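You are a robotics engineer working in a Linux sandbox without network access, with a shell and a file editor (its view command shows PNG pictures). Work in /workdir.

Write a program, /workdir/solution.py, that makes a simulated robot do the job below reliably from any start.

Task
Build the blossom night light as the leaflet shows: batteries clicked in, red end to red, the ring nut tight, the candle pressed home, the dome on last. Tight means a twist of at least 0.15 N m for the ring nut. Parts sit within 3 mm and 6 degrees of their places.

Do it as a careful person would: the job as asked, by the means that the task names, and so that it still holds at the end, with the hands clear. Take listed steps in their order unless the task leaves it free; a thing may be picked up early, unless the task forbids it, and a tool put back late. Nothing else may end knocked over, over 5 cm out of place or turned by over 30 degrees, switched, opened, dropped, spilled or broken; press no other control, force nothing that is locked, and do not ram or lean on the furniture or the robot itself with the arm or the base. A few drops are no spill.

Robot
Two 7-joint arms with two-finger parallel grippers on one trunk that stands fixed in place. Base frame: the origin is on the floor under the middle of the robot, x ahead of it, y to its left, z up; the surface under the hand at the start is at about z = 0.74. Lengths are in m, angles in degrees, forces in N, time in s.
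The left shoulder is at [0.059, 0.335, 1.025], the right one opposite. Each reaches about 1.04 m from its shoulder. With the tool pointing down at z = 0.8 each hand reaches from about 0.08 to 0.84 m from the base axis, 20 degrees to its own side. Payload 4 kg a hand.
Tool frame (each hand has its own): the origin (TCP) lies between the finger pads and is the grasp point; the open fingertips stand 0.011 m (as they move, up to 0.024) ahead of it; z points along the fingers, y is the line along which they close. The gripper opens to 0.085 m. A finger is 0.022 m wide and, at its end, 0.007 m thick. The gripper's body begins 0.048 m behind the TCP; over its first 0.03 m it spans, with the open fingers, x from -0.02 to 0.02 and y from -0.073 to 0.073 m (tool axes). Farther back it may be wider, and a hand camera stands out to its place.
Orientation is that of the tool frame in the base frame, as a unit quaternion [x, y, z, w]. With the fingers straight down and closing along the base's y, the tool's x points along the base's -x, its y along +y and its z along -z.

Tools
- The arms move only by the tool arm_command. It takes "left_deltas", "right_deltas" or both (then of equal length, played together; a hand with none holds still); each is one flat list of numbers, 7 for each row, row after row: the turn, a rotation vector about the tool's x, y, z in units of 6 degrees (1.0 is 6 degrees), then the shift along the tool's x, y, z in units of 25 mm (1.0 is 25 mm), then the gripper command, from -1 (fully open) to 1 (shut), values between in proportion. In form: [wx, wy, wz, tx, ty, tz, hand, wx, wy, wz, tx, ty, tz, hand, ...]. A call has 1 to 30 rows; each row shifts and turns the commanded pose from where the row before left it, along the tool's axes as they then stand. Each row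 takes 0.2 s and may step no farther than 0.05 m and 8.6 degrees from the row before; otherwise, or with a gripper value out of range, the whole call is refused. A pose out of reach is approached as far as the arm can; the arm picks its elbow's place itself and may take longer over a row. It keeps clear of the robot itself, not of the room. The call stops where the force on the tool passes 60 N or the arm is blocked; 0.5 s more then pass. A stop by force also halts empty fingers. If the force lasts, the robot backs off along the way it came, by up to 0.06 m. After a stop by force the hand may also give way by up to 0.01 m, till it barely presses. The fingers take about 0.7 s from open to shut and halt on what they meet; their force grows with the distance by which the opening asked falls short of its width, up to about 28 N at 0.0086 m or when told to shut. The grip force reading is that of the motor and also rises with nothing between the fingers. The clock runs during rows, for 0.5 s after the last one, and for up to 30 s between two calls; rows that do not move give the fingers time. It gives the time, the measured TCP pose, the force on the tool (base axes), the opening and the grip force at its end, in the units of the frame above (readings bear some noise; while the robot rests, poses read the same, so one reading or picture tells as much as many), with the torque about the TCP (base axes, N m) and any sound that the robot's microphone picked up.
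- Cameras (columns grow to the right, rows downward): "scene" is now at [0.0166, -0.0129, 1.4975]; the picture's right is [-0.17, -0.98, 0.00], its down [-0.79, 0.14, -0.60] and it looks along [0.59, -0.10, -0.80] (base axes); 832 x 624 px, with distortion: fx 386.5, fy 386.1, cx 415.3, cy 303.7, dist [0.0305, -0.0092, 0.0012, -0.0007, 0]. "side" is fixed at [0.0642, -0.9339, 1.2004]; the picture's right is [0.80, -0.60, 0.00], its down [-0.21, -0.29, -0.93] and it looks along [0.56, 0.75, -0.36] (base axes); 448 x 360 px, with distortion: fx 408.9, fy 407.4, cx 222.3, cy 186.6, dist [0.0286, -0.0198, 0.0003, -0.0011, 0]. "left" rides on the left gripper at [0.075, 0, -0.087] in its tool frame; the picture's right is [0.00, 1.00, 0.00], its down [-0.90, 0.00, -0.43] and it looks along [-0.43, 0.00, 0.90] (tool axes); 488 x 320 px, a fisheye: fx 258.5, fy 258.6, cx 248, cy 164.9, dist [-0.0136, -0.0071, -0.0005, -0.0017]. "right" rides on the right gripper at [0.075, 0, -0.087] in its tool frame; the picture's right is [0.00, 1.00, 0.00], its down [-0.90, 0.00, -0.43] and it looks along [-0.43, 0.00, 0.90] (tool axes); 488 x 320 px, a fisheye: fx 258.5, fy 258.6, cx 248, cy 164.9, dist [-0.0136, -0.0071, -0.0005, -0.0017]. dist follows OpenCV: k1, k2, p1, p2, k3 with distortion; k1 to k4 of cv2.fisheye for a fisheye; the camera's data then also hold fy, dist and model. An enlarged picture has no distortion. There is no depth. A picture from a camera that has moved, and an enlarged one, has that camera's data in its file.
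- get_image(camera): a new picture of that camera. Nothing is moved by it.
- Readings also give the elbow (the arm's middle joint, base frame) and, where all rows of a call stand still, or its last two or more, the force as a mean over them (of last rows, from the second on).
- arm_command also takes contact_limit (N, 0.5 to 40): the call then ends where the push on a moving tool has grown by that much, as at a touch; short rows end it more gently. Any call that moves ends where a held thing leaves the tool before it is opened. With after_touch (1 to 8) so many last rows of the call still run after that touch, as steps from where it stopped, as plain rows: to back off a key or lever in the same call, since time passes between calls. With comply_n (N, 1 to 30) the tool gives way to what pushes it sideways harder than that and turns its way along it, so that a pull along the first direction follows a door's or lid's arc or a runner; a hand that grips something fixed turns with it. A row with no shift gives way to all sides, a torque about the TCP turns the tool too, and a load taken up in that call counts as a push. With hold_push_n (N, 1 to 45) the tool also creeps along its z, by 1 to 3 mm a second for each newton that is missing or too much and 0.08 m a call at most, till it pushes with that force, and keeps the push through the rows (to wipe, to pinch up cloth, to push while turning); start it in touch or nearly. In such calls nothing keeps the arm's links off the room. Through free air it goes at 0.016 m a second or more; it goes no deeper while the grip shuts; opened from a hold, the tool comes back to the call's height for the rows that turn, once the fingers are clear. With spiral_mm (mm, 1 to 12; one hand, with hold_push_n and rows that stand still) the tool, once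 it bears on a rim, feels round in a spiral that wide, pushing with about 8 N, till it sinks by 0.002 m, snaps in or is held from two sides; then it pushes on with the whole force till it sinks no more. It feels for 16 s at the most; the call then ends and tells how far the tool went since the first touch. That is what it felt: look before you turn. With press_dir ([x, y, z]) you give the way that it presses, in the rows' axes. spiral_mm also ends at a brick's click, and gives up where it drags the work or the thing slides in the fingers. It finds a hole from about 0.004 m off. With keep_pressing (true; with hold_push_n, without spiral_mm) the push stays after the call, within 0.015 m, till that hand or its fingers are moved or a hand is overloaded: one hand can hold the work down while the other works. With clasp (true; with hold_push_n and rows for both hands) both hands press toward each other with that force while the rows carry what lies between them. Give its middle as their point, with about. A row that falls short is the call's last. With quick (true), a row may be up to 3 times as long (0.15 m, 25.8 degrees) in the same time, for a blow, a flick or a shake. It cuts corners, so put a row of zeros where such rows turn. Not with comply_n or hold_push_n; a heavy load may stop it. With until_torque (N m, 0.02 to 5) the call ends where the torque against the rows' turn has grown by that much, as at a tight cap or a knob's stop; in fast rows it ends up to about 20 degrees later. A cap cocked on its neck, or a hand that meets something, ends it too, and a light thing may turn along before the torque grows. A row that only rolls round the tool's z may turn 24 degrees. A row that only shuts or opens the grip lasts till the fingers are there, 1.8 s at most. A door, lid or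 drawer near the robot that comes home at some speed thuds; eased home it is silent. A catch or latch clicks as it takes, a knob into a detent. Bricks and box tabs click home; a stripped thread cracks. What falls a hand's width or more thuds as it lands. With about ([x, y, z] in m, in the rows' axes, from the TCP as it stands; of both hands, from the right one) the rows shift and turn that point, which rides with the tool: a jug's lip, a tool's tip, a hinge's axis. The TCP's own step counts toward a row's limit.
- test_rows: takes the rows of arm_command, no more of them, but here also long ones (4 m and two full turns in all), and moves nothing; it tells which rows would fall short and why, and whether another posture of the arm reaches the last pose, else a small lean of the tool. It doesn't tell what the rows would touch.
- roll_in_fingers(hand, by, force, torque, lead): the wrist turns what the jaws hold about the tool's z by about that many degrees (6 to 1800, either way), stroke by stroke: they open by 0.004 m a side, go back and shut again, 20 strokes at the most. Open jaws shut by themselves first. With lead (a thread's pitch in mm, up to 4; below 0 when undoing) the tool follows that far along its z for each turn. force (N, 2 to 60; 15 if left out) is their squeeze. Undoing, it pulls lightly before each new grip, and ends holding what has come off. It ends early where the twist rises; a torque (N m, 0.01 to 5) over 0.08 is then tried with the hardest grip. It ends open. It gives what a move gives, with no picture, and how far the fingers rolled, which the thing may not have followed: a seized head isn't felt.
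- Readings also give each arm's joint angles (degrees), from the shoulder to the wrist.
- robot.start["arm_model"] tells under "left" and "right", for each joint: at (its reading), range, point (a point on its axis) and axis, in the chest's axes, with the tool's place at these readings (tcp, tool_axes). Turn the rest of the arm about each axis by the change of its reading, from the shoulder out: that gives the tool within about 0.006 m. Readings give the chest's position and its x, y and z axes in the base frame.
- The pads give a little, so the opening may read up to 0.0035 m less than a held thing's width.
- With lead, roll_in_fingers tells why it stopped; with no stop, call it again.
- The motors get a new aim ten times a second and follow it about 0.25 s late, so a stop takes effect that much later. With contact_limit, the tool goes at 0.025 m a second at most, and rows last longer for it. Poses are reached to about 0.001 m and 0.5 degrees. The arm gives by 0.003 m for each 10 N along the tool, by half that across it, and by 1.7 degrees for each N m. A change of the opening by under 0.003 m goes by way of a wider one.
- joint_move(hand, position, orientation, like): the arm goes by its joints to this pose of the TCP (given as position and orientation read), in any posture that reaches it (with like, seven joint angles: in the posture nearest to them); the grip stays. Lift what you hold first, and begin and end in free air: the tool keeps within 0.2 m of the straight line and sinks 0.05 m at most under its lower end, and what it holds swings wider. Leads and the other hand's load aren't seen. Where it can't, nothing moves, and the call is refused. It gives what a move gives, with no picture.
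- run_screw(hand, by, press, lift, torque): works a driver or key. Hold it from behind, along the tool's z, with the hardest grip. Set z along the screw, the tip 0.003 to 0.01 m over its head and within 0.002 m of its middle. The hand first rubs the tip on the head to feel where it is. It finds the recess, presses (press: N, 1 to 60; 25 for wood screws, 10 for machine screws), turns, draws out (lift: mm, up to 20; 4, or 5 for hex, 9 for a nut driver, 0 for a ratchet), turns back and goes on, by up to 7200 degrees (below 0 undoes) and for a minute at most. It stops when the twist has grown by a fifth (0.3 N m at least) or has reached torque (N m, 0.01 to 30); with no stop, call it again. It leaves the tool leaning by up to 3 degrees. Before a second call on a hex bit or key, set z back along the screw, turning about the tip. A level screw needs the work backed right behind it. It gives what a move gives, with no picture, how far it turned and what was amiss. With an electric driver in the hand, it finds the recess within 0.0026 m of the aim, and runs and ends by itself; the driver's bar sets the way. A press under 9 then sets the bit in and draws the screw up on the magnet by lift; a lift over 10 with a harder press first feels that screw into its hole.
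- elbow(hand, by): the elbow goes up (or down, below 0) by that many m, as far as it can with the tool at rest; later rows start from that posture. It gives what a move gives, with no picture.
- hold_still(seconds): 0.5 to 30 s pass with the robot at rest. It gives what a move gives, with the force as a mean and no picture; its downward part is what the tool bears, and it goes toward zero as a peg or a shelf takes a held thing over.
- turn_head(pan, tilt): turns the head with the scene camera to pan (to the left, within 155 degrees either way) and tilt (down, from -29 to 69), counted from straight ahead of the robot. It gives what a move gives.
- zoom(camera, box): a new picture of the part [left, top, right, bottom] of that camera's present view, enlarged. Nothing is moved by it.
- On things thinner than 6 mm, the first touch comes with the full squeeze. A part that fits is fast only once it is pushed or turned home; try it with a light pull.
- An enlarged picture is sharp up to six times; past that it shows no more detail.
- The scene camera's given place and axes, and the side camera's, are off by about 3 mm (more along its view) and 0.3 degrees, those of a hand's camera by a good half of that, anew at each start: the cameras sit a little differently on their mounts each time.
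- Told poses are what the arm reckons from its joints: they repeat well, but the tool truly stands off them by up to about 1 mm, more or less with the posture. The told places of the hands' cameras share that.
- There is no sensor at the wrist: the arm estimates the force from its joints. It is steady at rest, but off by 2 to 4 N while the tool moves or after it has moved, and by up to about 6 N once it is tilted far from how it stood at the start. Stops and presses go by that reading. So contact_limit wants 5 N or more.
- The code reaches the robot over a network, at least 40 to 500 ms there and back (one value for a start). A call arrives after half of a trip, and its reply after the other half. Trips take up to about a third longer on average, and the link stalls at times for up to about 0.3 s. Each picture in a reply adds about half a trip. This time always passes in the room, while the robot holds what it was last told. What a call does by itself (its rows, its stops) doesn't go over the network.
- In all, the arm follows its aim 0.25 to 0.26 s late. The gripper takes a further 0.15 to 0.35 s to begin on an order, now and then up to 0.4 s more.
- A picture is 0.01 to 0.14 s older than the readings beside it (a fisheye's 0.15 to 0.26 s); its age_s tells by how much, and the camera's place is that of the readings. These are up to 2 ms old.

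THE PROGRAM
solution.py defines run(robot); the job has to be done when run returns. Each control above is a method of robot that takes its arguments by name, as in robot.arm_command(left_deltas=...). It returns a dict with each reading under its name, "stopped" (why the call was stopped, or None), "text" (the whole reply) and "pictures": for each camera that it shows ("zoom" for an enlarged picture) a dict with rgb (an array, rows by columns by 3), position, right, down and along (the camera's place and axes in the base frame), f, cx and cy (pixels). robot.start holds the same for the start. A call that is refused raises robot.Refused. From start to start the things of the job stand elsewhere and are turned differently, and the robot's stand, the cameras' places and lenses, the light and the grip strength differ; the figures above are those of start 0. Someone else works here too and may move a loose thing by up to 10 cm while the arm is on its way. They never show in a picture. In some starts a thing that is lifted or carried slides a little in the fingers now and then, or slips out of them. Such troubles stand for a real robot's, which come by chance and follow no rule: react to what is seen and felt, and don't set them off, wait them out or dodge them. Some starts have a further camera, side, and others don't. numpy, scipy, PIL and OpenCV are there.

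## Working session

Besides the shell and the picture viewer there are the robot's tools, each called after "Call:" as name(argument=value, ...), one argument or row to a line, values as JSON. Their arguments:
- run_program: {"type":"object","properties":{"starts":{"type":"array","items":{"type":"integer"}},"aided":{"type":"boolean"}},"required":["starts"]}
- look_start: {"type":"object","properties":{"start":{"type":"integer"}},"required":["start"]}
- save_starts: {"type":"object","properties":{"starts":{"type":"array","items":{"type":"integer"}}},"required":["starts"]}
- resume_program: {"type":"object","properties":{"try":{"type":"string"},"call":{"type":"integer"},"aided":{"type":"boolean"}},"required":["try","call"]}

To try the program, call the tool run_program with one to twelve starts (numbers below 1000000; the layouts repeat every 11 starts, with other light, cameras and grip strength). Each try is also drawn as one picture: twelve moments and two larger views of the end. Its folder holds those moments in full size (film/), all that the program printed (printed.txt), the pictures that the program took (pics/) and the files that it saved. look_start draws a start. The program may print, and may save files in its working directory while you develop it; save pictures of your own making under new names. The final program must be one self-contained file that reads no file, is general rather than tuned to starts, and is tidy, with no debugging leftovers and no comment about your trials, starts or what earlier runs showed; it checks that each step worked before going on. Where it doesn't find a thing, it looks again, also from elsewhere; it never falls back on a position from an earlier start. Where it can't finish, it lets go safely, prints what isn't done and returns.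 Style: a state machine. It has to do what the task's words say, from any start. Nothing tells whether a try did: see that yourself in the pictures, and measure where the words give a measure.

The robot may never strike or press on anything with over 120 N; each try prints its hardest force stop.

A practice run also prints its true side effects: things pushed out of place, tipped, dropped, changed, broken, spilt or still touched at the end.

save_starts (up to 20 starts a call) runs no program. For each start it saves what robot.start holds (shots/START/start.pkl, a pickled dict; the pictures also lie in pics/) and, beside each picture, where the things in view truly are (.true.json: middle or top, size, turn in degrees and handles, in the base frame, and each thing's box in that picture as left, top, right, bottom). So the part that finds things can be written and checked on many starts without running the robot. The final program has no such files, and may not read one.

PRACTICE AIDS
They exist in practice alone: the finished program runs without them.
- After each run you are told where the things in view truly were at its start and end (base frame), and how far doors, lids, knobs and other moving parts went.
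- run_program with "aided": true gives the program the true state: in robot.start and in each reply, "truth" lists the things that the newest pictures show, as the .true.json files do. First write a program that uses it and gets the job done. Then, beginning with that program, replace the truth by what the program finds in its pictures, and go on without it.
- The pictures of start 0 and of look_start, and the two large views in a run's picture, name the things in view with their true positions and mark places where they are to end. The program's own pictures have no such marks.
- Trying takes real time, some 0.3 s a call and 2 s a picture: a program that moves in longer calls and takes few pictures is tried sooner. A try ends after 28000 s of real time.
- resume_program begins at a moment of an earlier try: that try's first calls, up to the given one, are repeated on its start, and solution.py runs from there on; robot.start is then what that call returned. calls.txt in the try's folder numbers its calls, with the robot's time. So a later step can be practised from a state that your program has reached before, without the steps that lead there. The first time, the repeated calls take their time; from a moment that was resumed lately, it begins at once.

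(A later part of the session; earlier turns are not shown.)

```bash
cd /workdir && sed -n 1,340p src/i_job.py
```

```text
# ----------------------------------------------------------------------------------------------------- the job

NUT_START, NUT_SEAT, THREAD_PITCH = 56.5 * MM, 52 * MM, 1.5 * MM
NUT_WIDTH, NUT_HEIGHT = GRIPS['nut'][1] * MM, 11 * MM
# The wrist's turn for one grip, how far the nut surely runs free, and by when it has to be tight (degrees).
STROKE, FREE_TURN, MOST_TURN = 300, 720, 2100
CANDLE_SEAT = 52.5 * MM
# Where a pick or the dome is tried round the aim (mm): toward the hand's camera and sideways.
PROBES = ((0, 0), (2, 0), (-2, 0), (0, 2), (0, -2), (4, 0), (-4, 0))


class State(enum.Enum):
    PREPARE = 'finding the parts'
    BATTERIES = 'clicking in the batteries'
    DECK = 'setting the deck on the base'
    NUT = 'setting the ring nut on the post'
    TIGHTEN = 'tightening the ring nut'
    CANDLE = 'pressing the candle home'
    LEAVES = 'planting the leaves'
    BLOSSOMS = 'planting the blossoms'
    INSPECT = 'checking the picks'
    DOME = 'setting the dome on'
    DONE = 'done'


class Job(Bench):
    """The steps of the leaflet, one state each."""

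    MAX_HITCHES = 8  # in a row, with no further part fitted

    def __init__(self, robot):
        super().__init__(robot)
        self.troubles = (Hitch, robot.Refused, ValueError, cv2.error)
        self.screwed = 0.0
        self.plan = None
        self.setbacks = 0

    def run(self):
        steps = {
            State.PREPARE: self.prepare, State.BATTERIES: self.fit_battery, State.DECK: self.fit_deck,
            State.NUT: self.fit_nut, State.TIGHTEN: self.tighten, State.CANDLE: self.fit_candle,
            State.LEAVES: self.fit_leaf, State.BLOSSOMS: self.fit_blossom, State.INSPECT: self.inspect,
            State.DOME: self.fit_dome,
        }
        state, hitches, troubled, most_fitted = State.PREPARE, 0, False, 0
        while state is not State.DONE and hitches <= self.MAX_HITCHES:
            try:
                if troubled:
                    self.recover()
                state, troubled = steps[state](), False
            except Impasse as trouble:
                print(f'While {state.value}: {trouble}')
                break
            except self.troubles as trouble:
                print(f'While {state.value}: {trouble}')
                hitches, troubled = hitches + 1, True
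            if len(self.fitted) > most_fitted:
                hitches, most_fitted = 0, len(self.fitted)
                for arm in self.arms:
                    arm.snags.clear()
        self.finish()
        states = list(State)
        undone = [left.value for left in states[states.index(state):-1]]
        print('Not done: ' + ', '.join(undone) + '.' if undone else 'The night light is built.')

    def recover(self):
        """Gets the hands clear and looks at the table again. A part that keeps failing is laid down for a new grip."""
        for arm in self.arms:
            self.withdraw(arm)
        self.survey()
        self.setbacks += 1
        for arm in self.arms:
            if arm.held and self.setbacks > 1:
                self.lay_down(arm)
                self.survey()
        if not any(arm.held for arm in self.arms):
            self.clear_lamp()

    def clear_lamp(self):
        """Takes parts that have fallen onto the lamp off it, after the picks that stand in the way of that."""
        for thing in [t for t in self.loose if t.lying and norm(flat(t.middle - self.lamp.p)) < 0.08]:
            while not self.fetch(thing, self.table_stops(thing)):
                self.unplant_near(thing)
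            self.rest_at_stop(self.plan)

    def unplant_near(self, fallen):
        """Moves the planted pick that is nearest to a fallen part to the rack."""
        planted = {slot: Thing(t.kind, self.lamp @ t.pose) for slot, t in self.fitted.items() if t.kind in PICKS}
        for slot in sorted(planted, key=lambda slot: norm(flat(planted[slot].middle - fallen.middle)))[:3]:
            home = self.fitted.pop(slot)
            self.loose.append(planted[slot])
            if self.fetch(planted[slot], self.rack_stops(planted[slot])):
                return self.rest_at_stop(self.plan)
            self.fitted[slot] = home
            self.loose.pop()
        self.nudge(fallen)
        raise Hitch(f'no hand can grip the {fallen.kind} on the lamp')

    def finish(self):
        for arm in self.arms:
            try:
                self.withdraw(arm)
                if arm.held:
                    self.lay_down(arm)
                self.park(arm)
            except self.troubles as trouble:
                print(f'While clearing the {arm.name} hand: {trouble}')

    @staticmethod
    def withdraw(arm):
        if not arm.held and arm.asked < max(arm.opening - 2 * MM, MM):
            arm.release()
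        if arm.pose.p[2] < 0.93:
            with contextlib.suppress(Hitch):
                arm.lift(0.06)

    def lay_down(self, arm):
        """Sets what a hand holds on a free spot of the table."""
        part = arm.pose @ arm.held.pose
        lowest = Thing(arm.held.kind, part).lowest
        spots = self.free_spots(0.1 if arm.held.kind in ('deck', 'dome') else 0.06) or self.free_spots(0.04)
        for spot in sorted(spots, key=lambda spot: norm(spot - vec(0.5, 0.15 * arm.side, TABLE))):
            facing = heading(spot - arm.shoulder) - heading(arm.pose.R[:, 0])
            tool = arm.pose.turned(turn(Z, facing), part.p) + level(spot - part.p, TABLE - lowest)
            cost = standing_cost(arm, tool, (arm.opening + 7 * MM,), Z * 0.04, self.room())
            if cost is not None and cost < 10:
                with arm.trying(tool):
                    self.go(arm, tool + Z * 0.04)
                    self.lower(arm, tool, 0.015, past=3 * MM)
                self.let_go(arm)
                return
        raise Hitch(f'there is no room to lay the {arm.held.kind} down')

    # ---- getting a part to where it goes

    def free_spots(self, radius):
        room, disc = self.room(), lathe((2, radius / MM - 25), (2, radius / MM / 3))
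        return [spot for spot in self.bare_spots(radius, 0.03) if room.clearance(spot + disc) > 25 * MM]

    def rack_stops(self, thing):
        """The free holes of the rack in which a pick can wait for a better grip or for the other hand."""
        if thing.kind not in PICKS or 'rack' not in self.boards:
            return []
        rack, shoulder = self.boards['rack'], self.nearest_arm(self.lamp.p).shoulder
        others = [other for other in self.loose if other is not thing or not thing.lying]
        return [Place('rack', Pose(hole - Z * PICK_DEPTH), True, 52, cost=8 * norm(rack(hole) - shoulder))
                for hole in RACK_HOLES if all(norm(flat(other.middle - rack(hole))) > 0.045 for other in others)]

    def table_stops(self, thing):
        """Places on the table where a part can wait, the most promising first."""
        if not thing.lying and thing.kind != 'nut':
            return []
        rotation = turn(Y, 95 if thing.inverted else MARKS[thing.kind].lean)
        corners = np.vstack(pieces_of(thing.kind, Pose(np.zeros(3), rotation)))
        centred = Pose(-level((corners.min(0) + corners.max(0)) / 2, corners[:, 2].min()), rotation)
        chosen = []
        for spot in sorted(self.free_spots(0.065) or self.free_spots(0.045), key=lambda spot: norm(spot - X * 0.45)):
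            if len(chosen) < 4 and all(norm(spot - other) > 0.08 for other in chosen):
                chosen.append(spot)
        return [Place('room', upright(spot, yaw) @ centred, not thing.lying, 60)
                for spot in chosen for yaw in ((180, 0, 90, 270) if thing.lying else (0,))]

    def plan_for(self, thing, places, arms, stay=None):
        """The best way to get a part to one of the places, or to a stop from which it gets there more easily."""
        room = self.room(without=thing)

        def best(part, goals, hands=self.arms, near=None):
            return best_plan(part, goals, hands, self.frames, room, near)

        def resting_at(stop):
            return settled(Thing(thing.kind, self.frames[stop.frame] @ stop.pose))

        def route(part, hands=self.arms, near=None):
            """The whole cost and the first leg of the way, straight or by the rack."""
            direct = best(part, places, hands, near)
            cost = direct.cost if direct else np.inf
            holes = self.rack_stops(thing) if cost > 9 else []
            while holes and (leg := best(part, holes, hands, near)):
                onward = best(resting_at(leg.place), places)
                if onward:
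                    return (cost, direct) if cost < leg.cost + onward.cost else (leg.cost + onward.cost, leg)
                holes.remove(leg.place)
            return cost, direct

        if not places or places[0].frame != 'lamp':
            return best(thing, places, arms, stay) if places else None
        total, plan = route(thing, arms, stay)
        for stop in self.table_stops(thing) if total > 28 else []:
            first = best(thing, [stop], arms, stay)
            rest = route(resting_at(stop))[0] if first else np.inf
            if rest < np.inf:
                return first if first.cost + rest < total else plan
        return plan

    def bring(self, places_by_kind):
        """Gets a part into a hand that can set it at one of the places for its kind. Returns the plan for that."""
        for _ in range(5):
            if not any(arm.held for arm in self.arms):
                self.take(places_by_kind)
            if self.plan.place.frame == 'lamp':
                return self.plan
            self.rest_at_stop(self.plan)
        raise Hitch('the part does not get to the lamp')

    def take(self, places_by_kind):
        if not any(thing.kind in places_by_kind for thing in self.loose):
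            self.survey()
        if not any(thing.kind in places_by_kind for thing in self.loose):
            self.search(list(places_by_kind))
        owner = self.nearest_arm(self.lamp.p)
        things = sorted((thing for thing in self.loose if thing.kind in places_by_kind),
                        key=lambda t: norm(t.middle - owner.shoulder) + t.lying * (t.kind in PICKS))
        if not any(self.fetch(thing, places_by_kind[thing.kind]) for thing in things):
            any(self.nudge(thing) for thing in things)
            raise Hitch(f'no hand can grip the {things[0].kind} where it is')

    def fetch(self, thing, places):
        """Measures a part and grips it for its way to one of the places. Returns False where there is no such way."""
        plan = self.plan_for(thing, places, self.arms)
        if plan is None and not thing.measured:
            self.measure_from_above(thing)
            plan = self.plan_for(thing, places, self.arms)
        for _ in range(2 if plan else 0):
            arm = plan.arm
            with arm.trying(plan.take):
                self.measure(arm, thing, plan.take + Z * 0.035 + plan.take.axis * -0.025)
            plan = self.plan_for(thing, places, [arm], plan.take) or self.plan_for(thing, places, self.arms)
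            if plan is None or plan.arm is arm:
                break
        if plan:
            with plan.arm.trying(plan.take):
                self.grip(thing, plan)
        return plan is not None

    def nudge(self, thing):
        """Pushes a part toward open space with shut fingers. Returns False where there is no room for that."""
        push = best_push(thing, self.arms, self.room(without=thing))
        if push:
            arm, start, end = push
            arm.asked = 0
            with arm.trying(start):
                self.go(arm, start + Z * 0.04)
                if arm.move(start, contact_limit=6) and not arm.pose.is_near(start, 3 * MM, 3):
                    raise Hitch(f'the hand met something on its way down beside the {thing.kind}')
            arm.snags += [start] * bool(arm.move(end, contact_limit=8))
            arm.shift(unit(start.p - end.p) * 3 * MM)
            arm.lift(0.05)
        return push is not None

    def grip(self, thing, plan):
        arm, grasp = plan.arm, plan.grasp
        arm.asked = grasp.opening
        self.go(arm, plan.take + jaws_up(plan.take) * 0.035, without=thing)
        if arm.move(plan.take, contact_limit=8) and norm(arm.pose.p - plan.take.p) > 2 * MM:
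            raise Hitch(f'the hand met something on its way down to the {thing.kind}')
        arm.grip(0)
        if thing.kind == 'nut':
            self.correct_nut_grip(arm)
        if not -5 * MM < arm.opening - grasp.width < 3.5 * MM:
            raise Hitch(f'the fingers did not close on the {thing.kind}')
        self.loose.remove(thing)
        arm.held, grasp.closed, self.plan, self.setbacks = grasp, arm.opening, plan, 0
        self.dome_taken |= thing.kind == 'dome'
        if thing.kind in PICKS and not thing.lying:
            grasp.pose = arm.pose.inverse() @ thing.pose
        else:
            grasp.pose = grasp.pose + (plan.take.p[2] - arm.pose.p[2]) * (Z @ arm.pose.R)
        self.watch_load(arm, 'gripped')
        arm.lift(0.045)

    @staticmethod
    def correct_nut_grip(arm):
        """Moves the fingers from the nut's corners, on which it would pivot, to its flats. A nut that stands on its
        edge is pushed over."""
        if arm.opening > NUT_WIDTH + 0.8 * MM:
            arm.release(10 * MM)
            arm.command(arm.rolling(arm.pose, -np.copysign(20, arm.roll)))
            arm.grip(0)
        elif 5 * MM < arm.opening < NUT_HEIGHT + 3 * MM:
            arm.release()
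            arm.lift(0.02)
            arm.shift(arm.pose.R[:, 1] * 0.03, contact_limit=8)
            raise Hitch('the ring nut stood on its edge')

    def put_pose(self, plan):
        """The tool pose that sets the part, as it now sits in the fingers, at its place."""
        frame, held = self.frames[plan.place.frame], plan.arm.held.pose
        goal, rotation = frame @ plan.place.pose, (frame @ plan.put).R
        if plan.grasp.kind == 'deck':
            rotation = goal.R @ held.R.T
        rotation = swing(rotation @ held.axis, goal.axis) @ rotation
        return Pose(goal.p - rotation @ held.p, rotation)

    def turn_put(self, plan):
        """Turns a plan's put about the vertical where the part has shifted in the fingers so that the hand would not
        reach it or would touch something. Returns whether it did."""
        frame, room = self.frames[plan.place.frame], self.room()

        def cost(tool):
            standing = standing_cost(plan.arm, tool, (plan.grasp.width + 5 * MM,), Z * plan.place.drop, room)
            return np.inf if standing is None else standing

        others = put_poses(plan.place, frame, plan.grasp) if cost(self.put_pose(plan)) > 10 else []
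        best = min((tool for tool in others if cost(tool) < 10), key=cost, default=None)
        if best:
            plan.put = frame.inverse() @ best
        return best is not None

    def approach(self, plan, height, since='carried'):
        """Carries the part over its place and measures both there. Returns the tool pose that sets it down."""
        arm, place, large = plan.arm, plan.place, plan.grasp.kind in ('deck', 'dome')
        if large and not self.glance_at_lamp(arm):
            self.park(arm)
            self.glance_at_lamp(arm)
        for first in (True, False):
            aim = self.put_pose(plan)
            self.go(arm, aim + Z * height)
            if place.frame == 'lamp':
                self.watch_lamp(arm, 0 if large else 10)
            elif place.frame == 'rack':
                self.watch_rack(arm, self.boards['rack'](place.pose.p))
            view = self.watch_load(arm, since if first else 'sighted')
            turned = first and place.any_turn and self.turn_put(plan)
            if not turned and self.put_pose(plan).is_near(aim, 12 * MM, 20):
                break
        tool = self.put_pose(plan)
        if view and plan.grasp.kind in PICKS and place.frame != 'room':
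            hole = self.frames[place.frame](place.pose.p) + Z * PICK_DEPTH
            for pixel in hole_pixels(view, [hole])[1]:
                offset = view.at_height(pixel, hole[2]) - hole
                tool += offset * (norm(offset) < 5 * MM)
        return tool

    @staticmethod
    def lower(arm, tool, clear, limit=6, past=0.0, step=0.004):
        """Comes down to a tool pose from a height over it, stopping at a touch. Returns the height that is left."""
        arm.sounds = ''
        if arm.move(tool + Z * clear, contact_limit=10) and not arm.pose.is_near(tool + Z * clear, 2 * MM, 2):
            raise Hitch(f'the {arm.held.kind} met something on its way down')
        arm.move(tool + -Z * past, step, contact_limit=limit)
```

```bash
cd /workdir && sed -n 341,661p src/i_job.py
```

```text
        return arm.pose.p[2] - tool.p[2]

    @staticmethod
    def ease_down(arm, tool, height, spiral):
        """While a part is caught more than a height over its place, presses it straight and then feels round."""
        for width in (0, spiral):
            if arm.pose.p[2] - tool.p[2] > height:
                arm.press(10, width)

    @staticmethod
    def press_home(arm, pushes):
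        """Presses harder and harder until the part snaps in. Returns whether it did."""
        for force, spiral in pushes:
            if 'snap' not in arm.sounds:
                arm.press(force, spiral)
        return 'snap' in arm.sounds

    @staticmethod
    def let_go(arm, rise=0.05):
        part = arm.pose @ arm.held.pose
        arm.release()
        arm.lift(rise)
        return part

    def rest_at_stop(self, plan):
        if plan.place.frame == 'rack':
            part = self.plant(plan)
        else:
            with plan.arm.trying(plan.put):
                if self.lower(plan.arm, self.approach(plan, 0.03), 0.008, past=MM) > 6 * MM:
                    raise Hitch('something is in the way on the table')
            part = self.let_go(plan.arm)
        self.loose.append(settled(Thing(plan.grasp.kind, part)))

    def probe(self, arm, tool, probes=PROBES, within=4 * MM):
        """Lowers a pick into its hole or the dome round the deck, trying round the aim where it meets the surface.
        Returns whether it went down."""
        forward = unit(flat(tool.R[:, 0]))
        for along, beside in probes:
            aim = tool + (forward * along + cross(Z, forward) * beside) * MM
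            left = self.lower(arm, aim, PICK_DEPTH + 4 * MM, limit=5, past=2 * MM, step=1.5 * MM)
            if 2 * MM < left < 6.5 * MM:
                arm.move(aim + -Z * 2 * MM, 1.5 * MM, contact_limit=6)
            if arm.pose.p[2] - tool.p[2] < within:
                return True
            arm.shift(Z * max(tool.p[2] + PICK_DEPTH + 4 * MM - arm.pose.p[2], 3 * MM))
        return False

    def plant(self, plan):
        """Sticks a pick into its hole and lets go. Returns the pick's pose."""
        arm = plan.arm
        for since in ('carried', 'pushed', 'pushed'):
            tool = self.approach(plan, 0.04) if since == 'carried' else None
            if tool is None or (arm.held.blindness and arm.load_has_slid):
                self.sight_axis(arm)
                tool = self.approach(plan, 0.04, 'sighted')
            sank = self.probe(arm, tool or self.approach(plan, 0.04, since))
            if sank and (self.watch_load(arm, 'pushed') or since != 'carried'):
                part, goal = arm.pose @ arm.held.pose, self.frames[plan.place.frame] @ plan.place.pose
                if part.tilt < 12 and norm(part.p - goal.p) < 7 * MM:
                    self.let_go(arm)
                    return goal.turned(turn(Z, part.yaw - goal.yaw))
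            arm.lift(0.025)
        raise Hitch(f'the {plan.grasp.kind} pick does not find its hole')

    def sits(self, view, thing, within=4 * MM):
        """Whether a picture shows a fitted part in its place."""
        pose = self.lamp @ thing.pose
        others = [piece for other in self.built if other.kind in PICKS + ('candle',)
                  and norm(other.pose.p - pose.p) > 5 * MM for piece in hull_of(other.kind, other.pose)]
        seen, score = fit([Match(thing.kind, view, pose, hidden=others)], pose, resting_freedoms(thing.kind, pose))
        return score > 0.35 and norm(seen.p - pose.p) < within

    @contextlib.contextmanager
    def on_trial(self, slot, thing):
        """Counts a part as fitted unless the checks that follow find otherwise."""
        self.fitted[slot] = thing
        try:
            yield
        except Hitch:
            del self.fitted[slot]
            raise

    # ---- the states

    def prepare(self):
        self.calibrate()
        return State.BATTERIES

    def fit_battery(self):
        places = [Place('lamp', Pose(holder, turn(X, -90)), False, 21, slot=('battery', i))
                  for i, holder in enumerate(HOLDERS) if ('battery', i) not in self.fitted]
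        if not places:
            return State.DECK
        plan = self.bring({'battery': places})
        arm = plan.arm
        for since, along in (('gripped', 0), ('pushed', -MM), ('pushed', MM)):
            tool = self.approach(plan, 0.06, since) + self.lamp.R @ Y * along
            left = self.lower(arm, tool, 0.016, limit=12, past=8 * MM)
            if self.press_home(arm, [(20, 0)] if left < 10 * MM else []):
                self.let_go(arm, 0.07)
                self.fitted[plan.place.slot] = Thing('battery', plan.place.pose)
                self.watch_lamp(arm)
                return State.BATTERIES
            arm.lift(0.04)
        raise Hitch('the battery does not click in')

    def fit_deck(self):
        place = Place('lamp', Pose(Z * RIM_TOP), False, 9, drop=0.05)
        plan = self.bring({'deck': [place]})
        arm = plan.arm
        tool = self.approach(plan, 0.05)
        self.lower(arm, tool, 0.04, past=6 * MM)
        self.ease_down(arm, tool, 0.025, spiral=4)
        for angle in (0, 3, -6, 9, -12):
            if 2.5 * MM < arm.pose.p[2] - tool.p[2] < 0.025:
                arm.shift(Z * 5 * MM)
                arm.move(arm.pose.turned(turn(Z, angle), self.lamp.p))
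                arm.shift(Z * (tool.p[2] - 6 * MM - arm.pose.p[2]), 0.004, contact_limit=6)
        if not -4 * MM < arm.pose.p[2] - tool.p[2] < 2.5 * MM:
            raise Hitch('the deck does not come to rest on the base')
        self.let_go(arm, 0.08)
        with self.on_trial('deck', Thing('deck', place.pose)):
            self.watch_lamp(arm)
        return State.NUT

    def fit_nut(self):
        plan = self.bring({'nut': [Place('lamp', Pose(Z * NUT_START), True, 1)]})
        arm = plan.arm
        tool = self.approach(plan, 0.04)
        self.lower(arm, tool, 0.013, past=MM)
        self.ease_down(arm, tool, 4 * MM, spiral=3)
        if arm.pose.p[2] - tool.p[2] > 4 * MM:
            raise Hitch('the ring nut does not go over the post')
        arm.release(14 * MM)
        arm.lift(0.02)
        self.fitted['nut'], self.screwed = Thing('nut', Pose(Z * NUT_SEAT)), 0.0
        return State.TIGHTEN

    def tighten(self):
        if 'nut' not in self.fitted:
            return State.NUT
        arm = self.plan.arm
        if norm(flat(arm.pose.p - self.lamp.p)) > 0.01 or arm.pose.p[2] > TABLE + 0.12:
            self.go(arm, self.viewpoint(arm, self.lamp.p, 0.14))
        self.watch_lamp(arm)
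        for stroke in range(max(1, round((MOST_TURN - self.screwed) / STROKE))):
            self.grip_nut(arm, -STROKE / 2)
            tight = self.turn_nut(arm)
            arm.release(14 * MM)
            if (stroke == 0 or tight) and self.nut_stands_proud(arm):
                self.take_nut_off(arm)
                self.lay_down(arm)
                raise Hitch('the ring nut sat askew on the post')
            if tight:
                arm.lift(0.06)
                return State.CANDLE
        self.take_nut_off(arm)
        self.lay_down(self.hand_over(arm))
        raise Hitch('the ring nut did not catch the thread that way up')

    @property
    def nut_height(self):
        return max(NUT_START - THREAD_PITCH * self.screwed / 360, NUT_SEAT)

    def grip_nut(self, arm, roll):
        """Grips the nut on the post with the wrist wound to a roll."""
        arm.grip(NUT_WIDTH + 14 * MM)
        height = self.nut_height + 3 * MM + tip(NUT_WIDTH)
        over = Pose(self.lamp.p + Z * height, tool_rotation(heading(arm.pose.R[:, 0])))
        if arm.pose.p[2] > over.p[2] + 5 * MM:
            arm.move(Pose(level(over.p, arm.pose.p[2]), over.R))
            arm.move(over, contact_limit=10)
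        arm.move(over)
        arm.command(arm.rolling(arm.pose, 30 * round((roll - arm.roll) / 30)) or [arm.pose])
        arm.grip(0)
        if arm.opening < NUT_WIDTH - 8 * MM:
            del self.fitted['nut']
        if abs(arm.opening - NUT_WIDTH) > 4.5 * MM:
            raise Hitch('the fingers did not close on the ring nut')
        arm.shift(-Z * 1.5 * MM)

    def turn_nut(self, arm):
        """Turns the gripped nut by one stroke. Returns whether it is tight: the whole lamp, pressed to the table,
        turns with it, or its corners keep forcing the jaws apart. Either takes about twice the twist asked for."""
        yaw, end, openings = self.lamp.yaw, self.screwed + STROKE, [arm.opening]
        while self.screwed < end:
            step = min(end - self.screwed, max(15, FREE_TURN - self.screwed))
            arm.command(arm.rolling(arm.pose, step, advance=THREAD_PITCH * step / 360))
            self.screwed += step
            self.watch_lamp(arm, 20)
            openings.append(arm.opening)
            if wrap(yaw - self.lamp.yaw) > 8 or np.sum(openings > np.minimum.accumulate(openings) + MM / 2) > 5:
                return self.screwed > FREE_TURN + 180
        return False

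    def nut_stands_proud(self, arm):
        """Feels with shut fingers whether the nut stands higher than it would if it ran level on the thread."""
        arm.lift(0.035)
        arm.grip(0)
        top = max(self.nut_height + NUT_HEIGHT, POST_TOP)
        return arm.shift(Z * (TABLE + top + 2 * MM + tip(0) - arm.pose.p[2]), 0.004, contact_limit=6) is not None

    def take_nut_off(self, arm):
        """Unscrews the nut as far as it may have gone down the thread and lifts it off the post."""
        self.screwed = min(self.screwed, 4 * STROKE)
        while self.screwed >= 0:
            self.grip_nut(arm, STROKE / 2)
            arm.command(arm.rolling(arm.pose, -STROKE, advance=-THREAD_PITCH * STROKE / 360))
            self.screwed -= STROKE
        del self.fitted['nut']
        held = Pose(Z * (tip(NUT_WIDTH) + 3 * MM), tool_rotation(0))
        arm.held = Grasp('nut', held, held(Z * NUT_HEIGHT / 2), NUT_WIDTH, NUT_WIDTH + 14 * MM, arm.opening)
        arm.lift(0.06)

    def hand_over(self, giver):
        """Turns the held nut over by passing it to the other hand, face to face. Returns the arm that has it then."""
        taker, grasp = self.other(giver), giver.held
        taker.asked = grasp.opening
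        self.park(taker)
        self.park(giver)
        try:
            for arm in (giver, taker):
                rotation = tool_rotation(-90 * arm.side, -90) @ turn(Z, 45 - 135 * arm.side)
                meeting = Pose(vec(0.55, 0, 1.1) - rotation @ grasp.point, rotation)
                arm.travel(meeting + meeting.axis * -0.08, self.room())
                arm.move(meeting)
            taker.grip(0)
            if taker.opening > grasp.width - 5 * MM:
                giver, taker = taker, giver
                giver.held = grasp
            taker.release(14 * MM)
        finally:
            for arm in (taker, giver):
                arm.shift(Y * arm.side * 0.08)
                self.park(arm)
        return giver

    def fit_candle(self):
        place = Place('lamp', Pose(Z * CANDLE_SEAT), True, 48)
        plan = self.bring({'candle': [place]})
        arm = plan.arm
        for since in ('carried', 'sighted', 'pushed'):
            if since == 'sighted':
                self.sight_axis(arm)
            tool = self.approach(plan, 0.04, since)
            self.lower(arm, tool, 0.017, past=3 * MM)
            self.press_home(arm, [(15, 3)])
            if 'snap' in arm.sounds or arm.pose.p[2] - tool.p[2] < 7 * MM:
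                break
            arm.lift(0.03)
        else:
            raise Hitch('the candle does not find the hole in the post')
        # Once in the post, the candle is never pulled back: it would take the lamp along.
        snapped = self.press_home(arm, [(20, 0), (26, 0), (35, 0)])
        self.let_go(arm, 0.07)
        if not snapped:
            raise Impasse('the candle does not snap home')
        self.fitted['candle'] = Thing('candle', place.pose)
        return State.LEAVES

    def fit_pick(self, kinds):
        """Plants one more pick of these kinds. Returns False when their holes are all filled."""
        places = {}
        for i, (hole, kind) in enumerate(zip(DECK_HOLES, DECK_PATTERN)):
            if kind in kinds and ('pick', i) not in self.fitted:
                place = Place('lamp', Pose(hole + Z * (RIM_TOP - PICK_DEPTH)), True, 45, slot=('pick', i))
                places.setdefault(kind, []).append(place)
        if places:
            plan = self.bring(places)
            pose = self.plant(plan)
            thing = Thing(plan.grasp.kind, self.lamp.inverse() @ pose)
            with self.on_trial(plan.place.slot, thing):
                if not self.sits(self.watch_lamp(plan.arm), thing):
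                    raise Hitch(f'the {thing.kind} pick does not stand in its hole')
        return bool(places)

    def fit_leaf(self):
        return State.LEAVES if self.fit_pick(('leaf',)) else State.BLOSSOMS

    def fit_blossom(self):
        return State.BLOSSOMS if self.fit_pick(('leaf',)) or self.fit_pick(BLOSSOMS) else State.INSPECT

    def inspect(self):
        doubtful = [slot for slot, thing in self.fitted.items() if thing.kind in PICKS]
        if len(doubtful) < len(DECK_HOLES):
            return State.LEAVES
        arm = self.plan.arm
        arm.asked = 0.085
        for angle in (0, 100, -100):
            self.go(arm, self.viewpoint(arm, self.lamp.p, 0.2, heading(self.lamp.p - arm.shoulder) + angle))
            view = self.watch_lamp(arm)
            doubtful = [slot for slot in doubtful if not self.sits(view, self.fitted[slot])]
            if not doubtful:
                return State.DOME
        for slot in doubtful:
            del self.fitted[slot]
        raise Hitch('not every pick stands in its hole')

    def fit_dome(self):
        place = Place('lamp', Pose(Z * RIM_TOP), True, 33, drop=0.125)
        plan = self.bring({'dome': [place]})
        arm = plan.arm
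        tool = self.approach(plan, 0.125)
        clear = self.lower(arm, tool + Z * 0.02, 0.085, limit=5) < 3 * MM
        if not (clear and self.probe(arm, tool, PROBES[:5], within=6.5 * MM)):
            arm.lift(0.125)
            raise Hitch('the dome does not go down')
        dome = Thing('dome', self.let_go(arm, 0.06))
        self.loose.append(dome)
        self.measure(arm, dome, arm.pose)
        with contextlib.suppress(Hitch):  # the glass may blur the lamp's outline
            self.watch_lamp(arm, 0)
        offset = dome.pose.p - self.lamp(place.pose.p)
        if norm(flat(offset)) > 3 * MM or abs(offset[2]) > 6 * MM or dome.pose.tilt > 6:
            raise Hitch('the dome does not sit on the base')
        return State.DONE


def run(robot):
    Job(robot).run()
```

```bash
cd /workdir && cat src/g_plan.py; cat src/e_room.py
```

```text
# ---------------------------------------------------------------------------------------------------- planning

# Where along its axis a part is gripped, its width there, and how far the fingertips may reach past that point (mm).
GRIPS = {
    'leaf': (42, 29, (12,)), 'pink': (49, 40, (12, 6)), 'yellow': (49, 40, (12, 6)), 'candle': (52, 21, (10,)),
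    'battery': (0, 14, (4,)), 'nut': (7, 31.5, (4,)), 'deck': (17, 32, (5,)), 'dome': (145, 27, (11,)),
}
PITCHES = sorted(range(-56, 57, 8), key=abs)


@dataclass
class Grasp:
    """A part in the fingers: its pose and the gripped point in the tool frame, its width, and the opening before and
    after the grip."""
    kind: str
    pose: Pose
    point: np.ndarray
    width: float
    opening: float
    closed: float = 0.0

    @property
    def blindness(self):
        """From 0 to 1, how much of a pick's stem its head hides from the hand's camera."""
        aside = between(HAND_CAMERA - self.pose.p, self.pose.axis)
        return float(np.clip((32 - aside) / 9, 0, 1)) * (self.kind in PICKS)


@dataclass(eq=False)
class Place:
    """Where a part may go: a pose on the lamp, on the rack or in the room, whether any turn about the vertical will
    do, how far the tool may lean there and over what height it has to come straight down."""
    frame: str
    pose: Pose
    any_turn: bool
    lean: float
    drop: float = 0.035
    cost: float = 0.0
    slot: object = None


@dataclass
class Plan:
    """Who takes a part with which tool pose, and the tool pose at its place, in that place's frame."""
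    cost: float
    arm: Arm
    take: Pose
    grasp: Grasp
    place: Place
    put: Pose


@dataclass
class Way:
    """A way to set the jaws on a part: its cost, the camera's heading, the gripped height and width, the room to spare
    (mm), the tool's roll about the part's axis, and how far the closing jaws turn the part."""
    cost: float
    facing: float
    height: float
    width: float
    spare: float = 14
    roll: float = 0
    skew: float = 0


def ways_to_grip(thing):
    height, width, _ = GRIPS[thing.kind]
    if not thing.lying:
        return [Way(0, facing, height, width) for facing in range(0, 360, 15)]
    if thing.inverted:
        return [Way(0, facing, 12, 12, 10) for facing in range(0, 360, 15)]
    ways = []
    for facing in (heading(thing.pose.axis), heading(-thing.pose.axis)):
        ways += [Way(0, facing, height, width)]
        ways += [Way(0.5 + (roll / 9) ** 2, facing, height, width, 8, roll) for roll in (0, 9, -9, 18, -18)]
        if thing.kind == 'battery':
            ways += [Way(1 + (skew / 25) ** 2, facing + skew, height, width, 12 + (skew / 8.5) ** 2, skew=skew)
                     for skew in (15, -15, 30, -30, 45, -45)]
            ways += [Way(3, facing + 90, 0, 50, 12)]
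        elif thing.kind in PICKS:
            ways += [Way(6, facing, 12, 12, 10)]
    return ways


def grasps(thing, pitch):
    """(cost, tool pose, grasp) for each way of gripping a part with the tool at a pitch. Over a low part, a leaning
    finger grips near its lower corner so as to stay off the floor."""
    depths, floor = GRIPS[thing.kind][2], max(thing.lowest, TABLE)
    for way, depth in itertools.product(ways_to_grip(thing), depths):
        point = thing.pose(Z * way.height * MM)
        gripped = thing.pose.turned(turn(Z, way.skew), point)
        rotation = turn(thing.pose.axis, way.roll) if thing.lying else swing(Z, thing.pose.axis)
        rotation = rotation @ tool_rotation(way.facing, pitch)
        opening = (way.width + way.spare) * MM
        slope_x, slope_y, slope_z = np.abs(rotation[2])
        headroom = point[2] - floor - 1.5 * MM - (opening / 2 + 7.5 * MM) * slope_y
        inset = np.clip((headroom - 3 * MM * slope_z) / max(slope_x, 1e-6), 4 * MM, FINGER_WIDTH / 2)
        reach = min(depth * MM, (headroom - inset * slope_x) / slope_z)
        if reach > (5 if thing.kind in PICKS and way.height > 20 else 1.5) * MM:
            local = vec((inset - FINGER_WIDTH / 2) * np.sign(rotation[2, 0]), 0, tip(way.width * MM) - reach)
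            tool = Pose(point - rotation @ local, rotation)
            if thing.kind == 'battery':
                # The fingers have to fit between the clips at the ends of its holder.
                tool += flat(rotation[:, 0]) * local[0]
            grasp = Grasp(thing.kind, tool.inverse() @ gripped, local, way.width * MM, opening)
            shallowness = (1 - reach / MM / depths[0]) * (thing.kind in PICKS)
            yield way.cost + 1.4 * shallowness + grasp.blindness, tool, grasp


def jaws_up(tool):
    """The steepest way up that keeps a part midway between the fingers."""
    return unit(Z - tool.R[:, 1] * tool.R[2, 1])


def standing_cost(arm, tool, openings, rise, room):
    """What it costs an arm to come down to a tool pose and work its fingers there, or None where it cannot."""
    if arm.slack(tool + rise) < 6 * MM:
        return None
    costs = [arm.comfort(tool), arm.comfort(tool + rise)]
    if None in costs:
        return None
    clear = min(room.hand_clearance(tool, opening) for opening in openings)
    if norm(flat(rise)) > MM:
        clear = min(clear, room.hand_clearance(tool + rise, max(openings)))
    if clear < -2 * MM:
        return None
    snags = sum(tool.is_near(snag, 25 * MM, 20) for snag in arm.snags)
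    tightness = 3 * max(0, 1 - clear / 0.008) ** 2 + 0.3 * max(0, 1 - clear / 0.03) + 20 * (clear < MM)
    return 12 * snags + max(costs) + tightness


def put_poses(place, frame, grasp):
    """Tool poses that bring a gripped part to a place."""
    goal = frame @ place.pose
    tool = goal @ grasp.pose.inverse()
    if goal.tilt > 30:
        local = tool.axis @ goal.R
        plumb = heading(-Z @ goal.R) - heading(local)
        tools = [tool.turned(turn(goal.axis, plumb + roll), goal.p) for roll in (0, 6, -6, 12, -12)]
        return [tool for tool in tools if between(tool.axis, -Z) <= place.lean]
    if between(tool.axis, -Z) > place.lean:
        return []
    if not place.any_turn:
        return [tool]
    step = 6 if place.frame == 'lamp' and grasp.kind in PICKS else 15 if place.frame != 'room' else 30
    return [tool.turned(turn(Z, facing - heading(tool.R[:, 1])), goal.p) for facing in np.arange(0, 360, step)]


def best_plan(thing, places, arms, frames, room, stay=None):
    """The best way to get a part to one of the places, or None. With stay, takes near that tool pose are preferred."""
    found, bound, cheapest = None, np.inf, min(place.cost for place in places)
    for pitch, arm in itertools.product(PITCHES, arms):
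        leaning = (pitch / 16) ** 2 + cheapest
        if leaning > bound or (not thing.lying and abs(pitch) > max(place.lean for place in places)):
            continue
        takes = []
        for cost, tool, grasp in grasps(thing, pitch):
            standing = None if leaning + cost > bound else standing_cost(
                arm, tool, (grasp.opening, grasp.width), jaws_up(tool) * 0.025, room)
            if standing is not None:
                rolling = abs(arm.roll_at(tool) - arm.roll) / (500 if stay is None else 60)
                takes.append((leaning + cost + standing + rolling + (0 if stay is None else
                              between(tool.axis, stay.axis) / 30), tool, grasp))
        tried = set()
        for (cost, tool, grasp), place in itertools.product(sorted(takes, key=lambda take: take[0]), places):
            key = (id(place), *np.round(grasp.pose.p, 3), *np.round(grasp.pose.axis, 2))
            cost += place.cost - cheapest
            if (place.any_turn and key in tried) or cost > bound:
                continue
            if place.frame != 'room' and grasp.width != GRIPS[thing.kind][1] * MM:
                continue
            tried.add(key)
            for put in put_poses(place, frames[place.frame], grasp):
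                total = cost + (between(put.axis, -Z) / 16) ** 2
                standing = None if total > bound else standing_cost(
                    arm, put, (grasp.width, grasp.width + 5 * MM), Z * place.drop, room)
                total += np.inf if standing is None else standing + abs(arm.roll_at(put) - arm.roll_at(tool)) / 500
                if total < bound:
                    found, bound = Plan(total, arm, tool, grasp, place, frames[place.frame].inverse() @ put), total
    return found


def best_push(thing, arms, room):
    """An arm and the tool poses between which its shut fingers push a part to a more open spot, or None."""
    body = np.vstack(pieces_of(thing.kind, thing.pose))
    centre, grip = (body.min(0) + body.max(0)) / 2, thing.pose(Z * GRIPS[thing.kind][0] * MM)
    hand = Pose(grip + Z * 0.02, tool_rotation(heading(thing.pose.axis)))(outside(round(GRIPS[thing.kind][1] * MM, 3)))
    around = level(centre, body[:, 2].min()) + lathe((2, 35))

    def drawback(path):
        distance = min(norm(flat(centre + path - arm.shoulder)) for arm in arms)
        astray = max(0, distance - 0.7) + max(0, 0.35 - centre[0] - path[0]) + max(0, abs(centre[1] + path[1]) - 0.45)
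        return astray + 0.05 * norm(path) - room.clearance(hand + path) - room.clearance(around + path) / 2

    paths = [toward(angle) * length for angle in range(0, 360, 15) for length in (0.03, 0.06, 0.1, 0.14)]
    itself = Room([thing])
    for path in sorted(paths, key=drawback):
        steps = np.outer(np.arange(0, 1.01, 0.125), path)
        if min(room.clearance(body + step) for step in steps) < min(room.clearance(body), 0) - 3 * MM:
            continue
        for lean, aside, arm, facing, height in itertools.product(
                (0, 25, 40, 52), (0, 35, -35), arms, range(0, 360, 45), (3, 8)):
            rotation = turn(toward(heading(centre - arm.shoulder) + aside - 90), lean)
            rotation = rotation @ tool_rotation(heading(path) + facing)
            start = Pose(level(centre, body[:, 2].min() + (height + lean / 5) * MM) - rotation @ Z * tip(0), rotation)
            if (aside and not lean) or arm.comfort(start) is None:
                continue
            while itself.clearance(start(outside(0.0))) < 3 * MM:
                start += unit(path) * -3 * MM
            costs = (standing_cost(arm, start + step, (0,), Z * 0.03, room) for step in steps)
            if all(cost is not None and cost < 10 for cost in costs):
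                return arm, start, start + (path + unit(path) * 3 * MM)
    return None


# --------------------------------------------------------------------------------------------------- clearance

FINGER_WIDTH = 22 * MM
HAND_CAMERA = vec(75, 0, -87) * MM
AMPLE = 30 * MM


def tip(opening):
    """How far the fingertips stand ahead of the tool's origin."""
    return 0.0243 - 0.0571 + np.sqrt(0.0571 ** 2 - max(0.0, opening / 2 - 0.006) ** 2)


def tool_rotation(facing, pitch=0.0):
    """Fingers down with the camera on the side of a heading; a positive pitch tips them away from that side."""
    return turn(Z, facing) @ np.diag([1.0, -1.0, -1.0]) @ turn(Y, -pitch)


def finger_sections(opening):
    """Cross-sections (half width, inner y, outer y, z) of one finger and its links from the tip back."""
    pad, end = opening / 2, tip(opening)
    knuckle = -0.063 - 0.28 * opening
    return [(0.011, pad, pad + 0.0075, end), (0.011, pad, pad + 0.013, end - 0.036),
            (0.0135, pad, pad + 0.027, end - 0.0445), (0.0135, pad, pad + 0.0315, end - 0.051),
            (0.0135, 0.02, 0.061 + 0.12 * opening, knuckle)]


def finger_pieces(opening):
    """Convex pieces, in the tool frame, of what the hand hides from its own camera."""
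    sections = [[vec(sx * half, y, z) for sx in (-1, 1) for y in (inner, outer)]
                for half, inner, outer, z in finger_sections(opening)]
    link = [vec(x, y, z) for x in (-0.02, 0.02) for y, z in (
        (opening / 2, tip(opening) - 0.04), (opening / 2 + 0.015, tip(opening) - 0.04), (0.007, -0.07), (0.02, -0.07))]
    pieces = [np.array(a + b) for a, b in zip(sections, sections[1:])] + [np.array(link)]
    return [piece * vec(1, side, 1) for piece in pieces for side in (-1, 1)]


@functools.lru_cache(maxsize=None)
def outside(opening):
    """Points on the outside of the hand and the wrist in the tool frame."""
    points = []
    sections = np.array(finger_sections(opening))
    for a, b in zip(sections, sections[1:]):
        for half, inner, outer, z in np.linspace(a, b, 5):
            points += [(x, y, z) for x in np.linspace(-half, half, 4) for y in (inner, (inner + outer) / 2, outer)]
    for y, z in np.linspace((opening / 2 + 0.008, tip(opening) - 0.04), (0.013, -0.075), 5):
        points += [(x, y + dy, z) for x in (-0.02, 0.02) for dy in (-0.006, 0.006)]
    points = np.vstack([points, np.array(points) * vec(1, -1, 1)])
    body = lathe((-62, 20), (-78, 34), *[(-z, 39 if z < 140 else 47) for z in range(95, 380, 18)])
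    boxes = [block((56, 75, 94), (-15, 0, 15), (-106, -87, -68)),
             block((-65, -48), range(-24, 25, 12), range(-185, -109, 15)),
             block((55, 70, 85), range(-51, 52, 17), (-200, -180, -160))]
    return np.vstack([points, body, *boxes])


class Room:
    """What stands on the table, as upright rings and boxes, and how far points are from it."""

    def __init__(self, things):
        self.rings, self.boxes = [], []
        for thing in things:
            self.add(thing.kind, thing.pose)
        self.rings = np.array(self.rings).reshape(-1, 5)

    def ring(self, point, outer, top, inner=-1000):
        self.rings.append([point[0], point[1], inner * MM, outer * MM, point[2] + top * MM])

    def add(self, kind, pose):
        boxes = {'rack': ((0, 0, 18), (118, 56), 0), 'rest': ((0, 0, 6), (115, 37.5), 0),
                 'leaflet': ((95, 0, 140), (100, 215), 1.4)}
        if kind in boxes:
            middle, half, slope = boxes[kind]
            self.boxes.append((Pose(pose(vec(*middle) * MM), pose.R).inverse(), vec(*half) * MM, slope))
        if kind == 'rest':
            self.ring(pose(X * 90 * MM), 11, 20)
            for peg in block((-35, -17, 17, 35), (-18, 18), (0,)):
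                self.ring(pose(peg), 3, 10)
        elif kind == 'base':
            self.ring(pose.p, 90, 30, inner=61)
            self.ring(pose.p, 9, 64)
            self.ring(pose(KEY), 3, 43)
            self.ring(pose(SWITCH), 12, 22)
        elif kind in BEADS:
            for height, radius in BEADS[kind]:
                self.ring(pose(Z * height * MM), radius, radius * np.sin(np.radians(pose.tilt)))

    def hand_clearance(self, tool, opening):
        """The hand's distance from the things and, but for its fingertips, from the table."""
        points = outside(round(opening, 3))
        placed = tool(points)
        return min(self.clearance(placed), placed[points[:, 2] < -0.02, 2].min() - TABLE - 5 * MM)

    def clearance(self, points):
        """The least distance, up to AMPLE, from the points to what stands on the table; negative inside."""
        least = AMPLE
        for inverse, half, slope in self.boxes:
            x, y, z = inverse(points).T
            beside = np.maximum(np.abs(x) - half[0], np.abs(y) - half[1])
            least = min(least, gap(beside, (z - slope * x) / np.hypot(1, slope)))
        low, high = points.min(0), points.max(0)
        apart = np.maximum(low[:2] - self.rings[:, :2], self.rings[:, :2] - high[:2]).max(1) - self.rings[:, 3]
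        x, y, inner, outer, top = self.rings[np.maximum(apart, low[2] - self.rings[:, 4]) < least].T
        if len(top):
            points = points[points[:, 2] < top.max() + AMPLE]
            radius = np.sqrt((points[:, :1] - x) ** 2 + (points[:, 1:2] - y) ** 2)
            least = min(least, gap(np.maximum(radius - outer, inner - radius), points[:, 2:] - top))
        return least


def gap(beside, above):
    outer = np.maximum(beside, 0) ** 2 + np.maximum(above, 0) ** 2
    return float(np.sqrt(outer.min()) + min(np.maximum(beside, above).min(), 0))


# Round parts as (height, radius) pairs in mm along their axes.
BEADS = {
    'dome': ((85, 81), (112, 72), (131, 50), (155, 14)), 'deck': ((10, 75), (22, 16)), 'nut': ((11, 16),),
    'leaf': ((3, 4), (13, 6), (24, 6), (34, 11), (44, 15.5)),
    'pink': ((3, 4), (13, 6), (24, 4), (36, 8), (50, 20.5)),
    'yellow': ((3, 4), (13, 6), (24, 4), (36, 8), (50, 20.5)),
    'battery': ((-19, 8), (-6, 8), (6, 8), (19, 8)),
    'candle': ((6, 6), (20, 11), (34, 11), (48, 11), (62, 11), (74, 5), (85, 5)),
}
```

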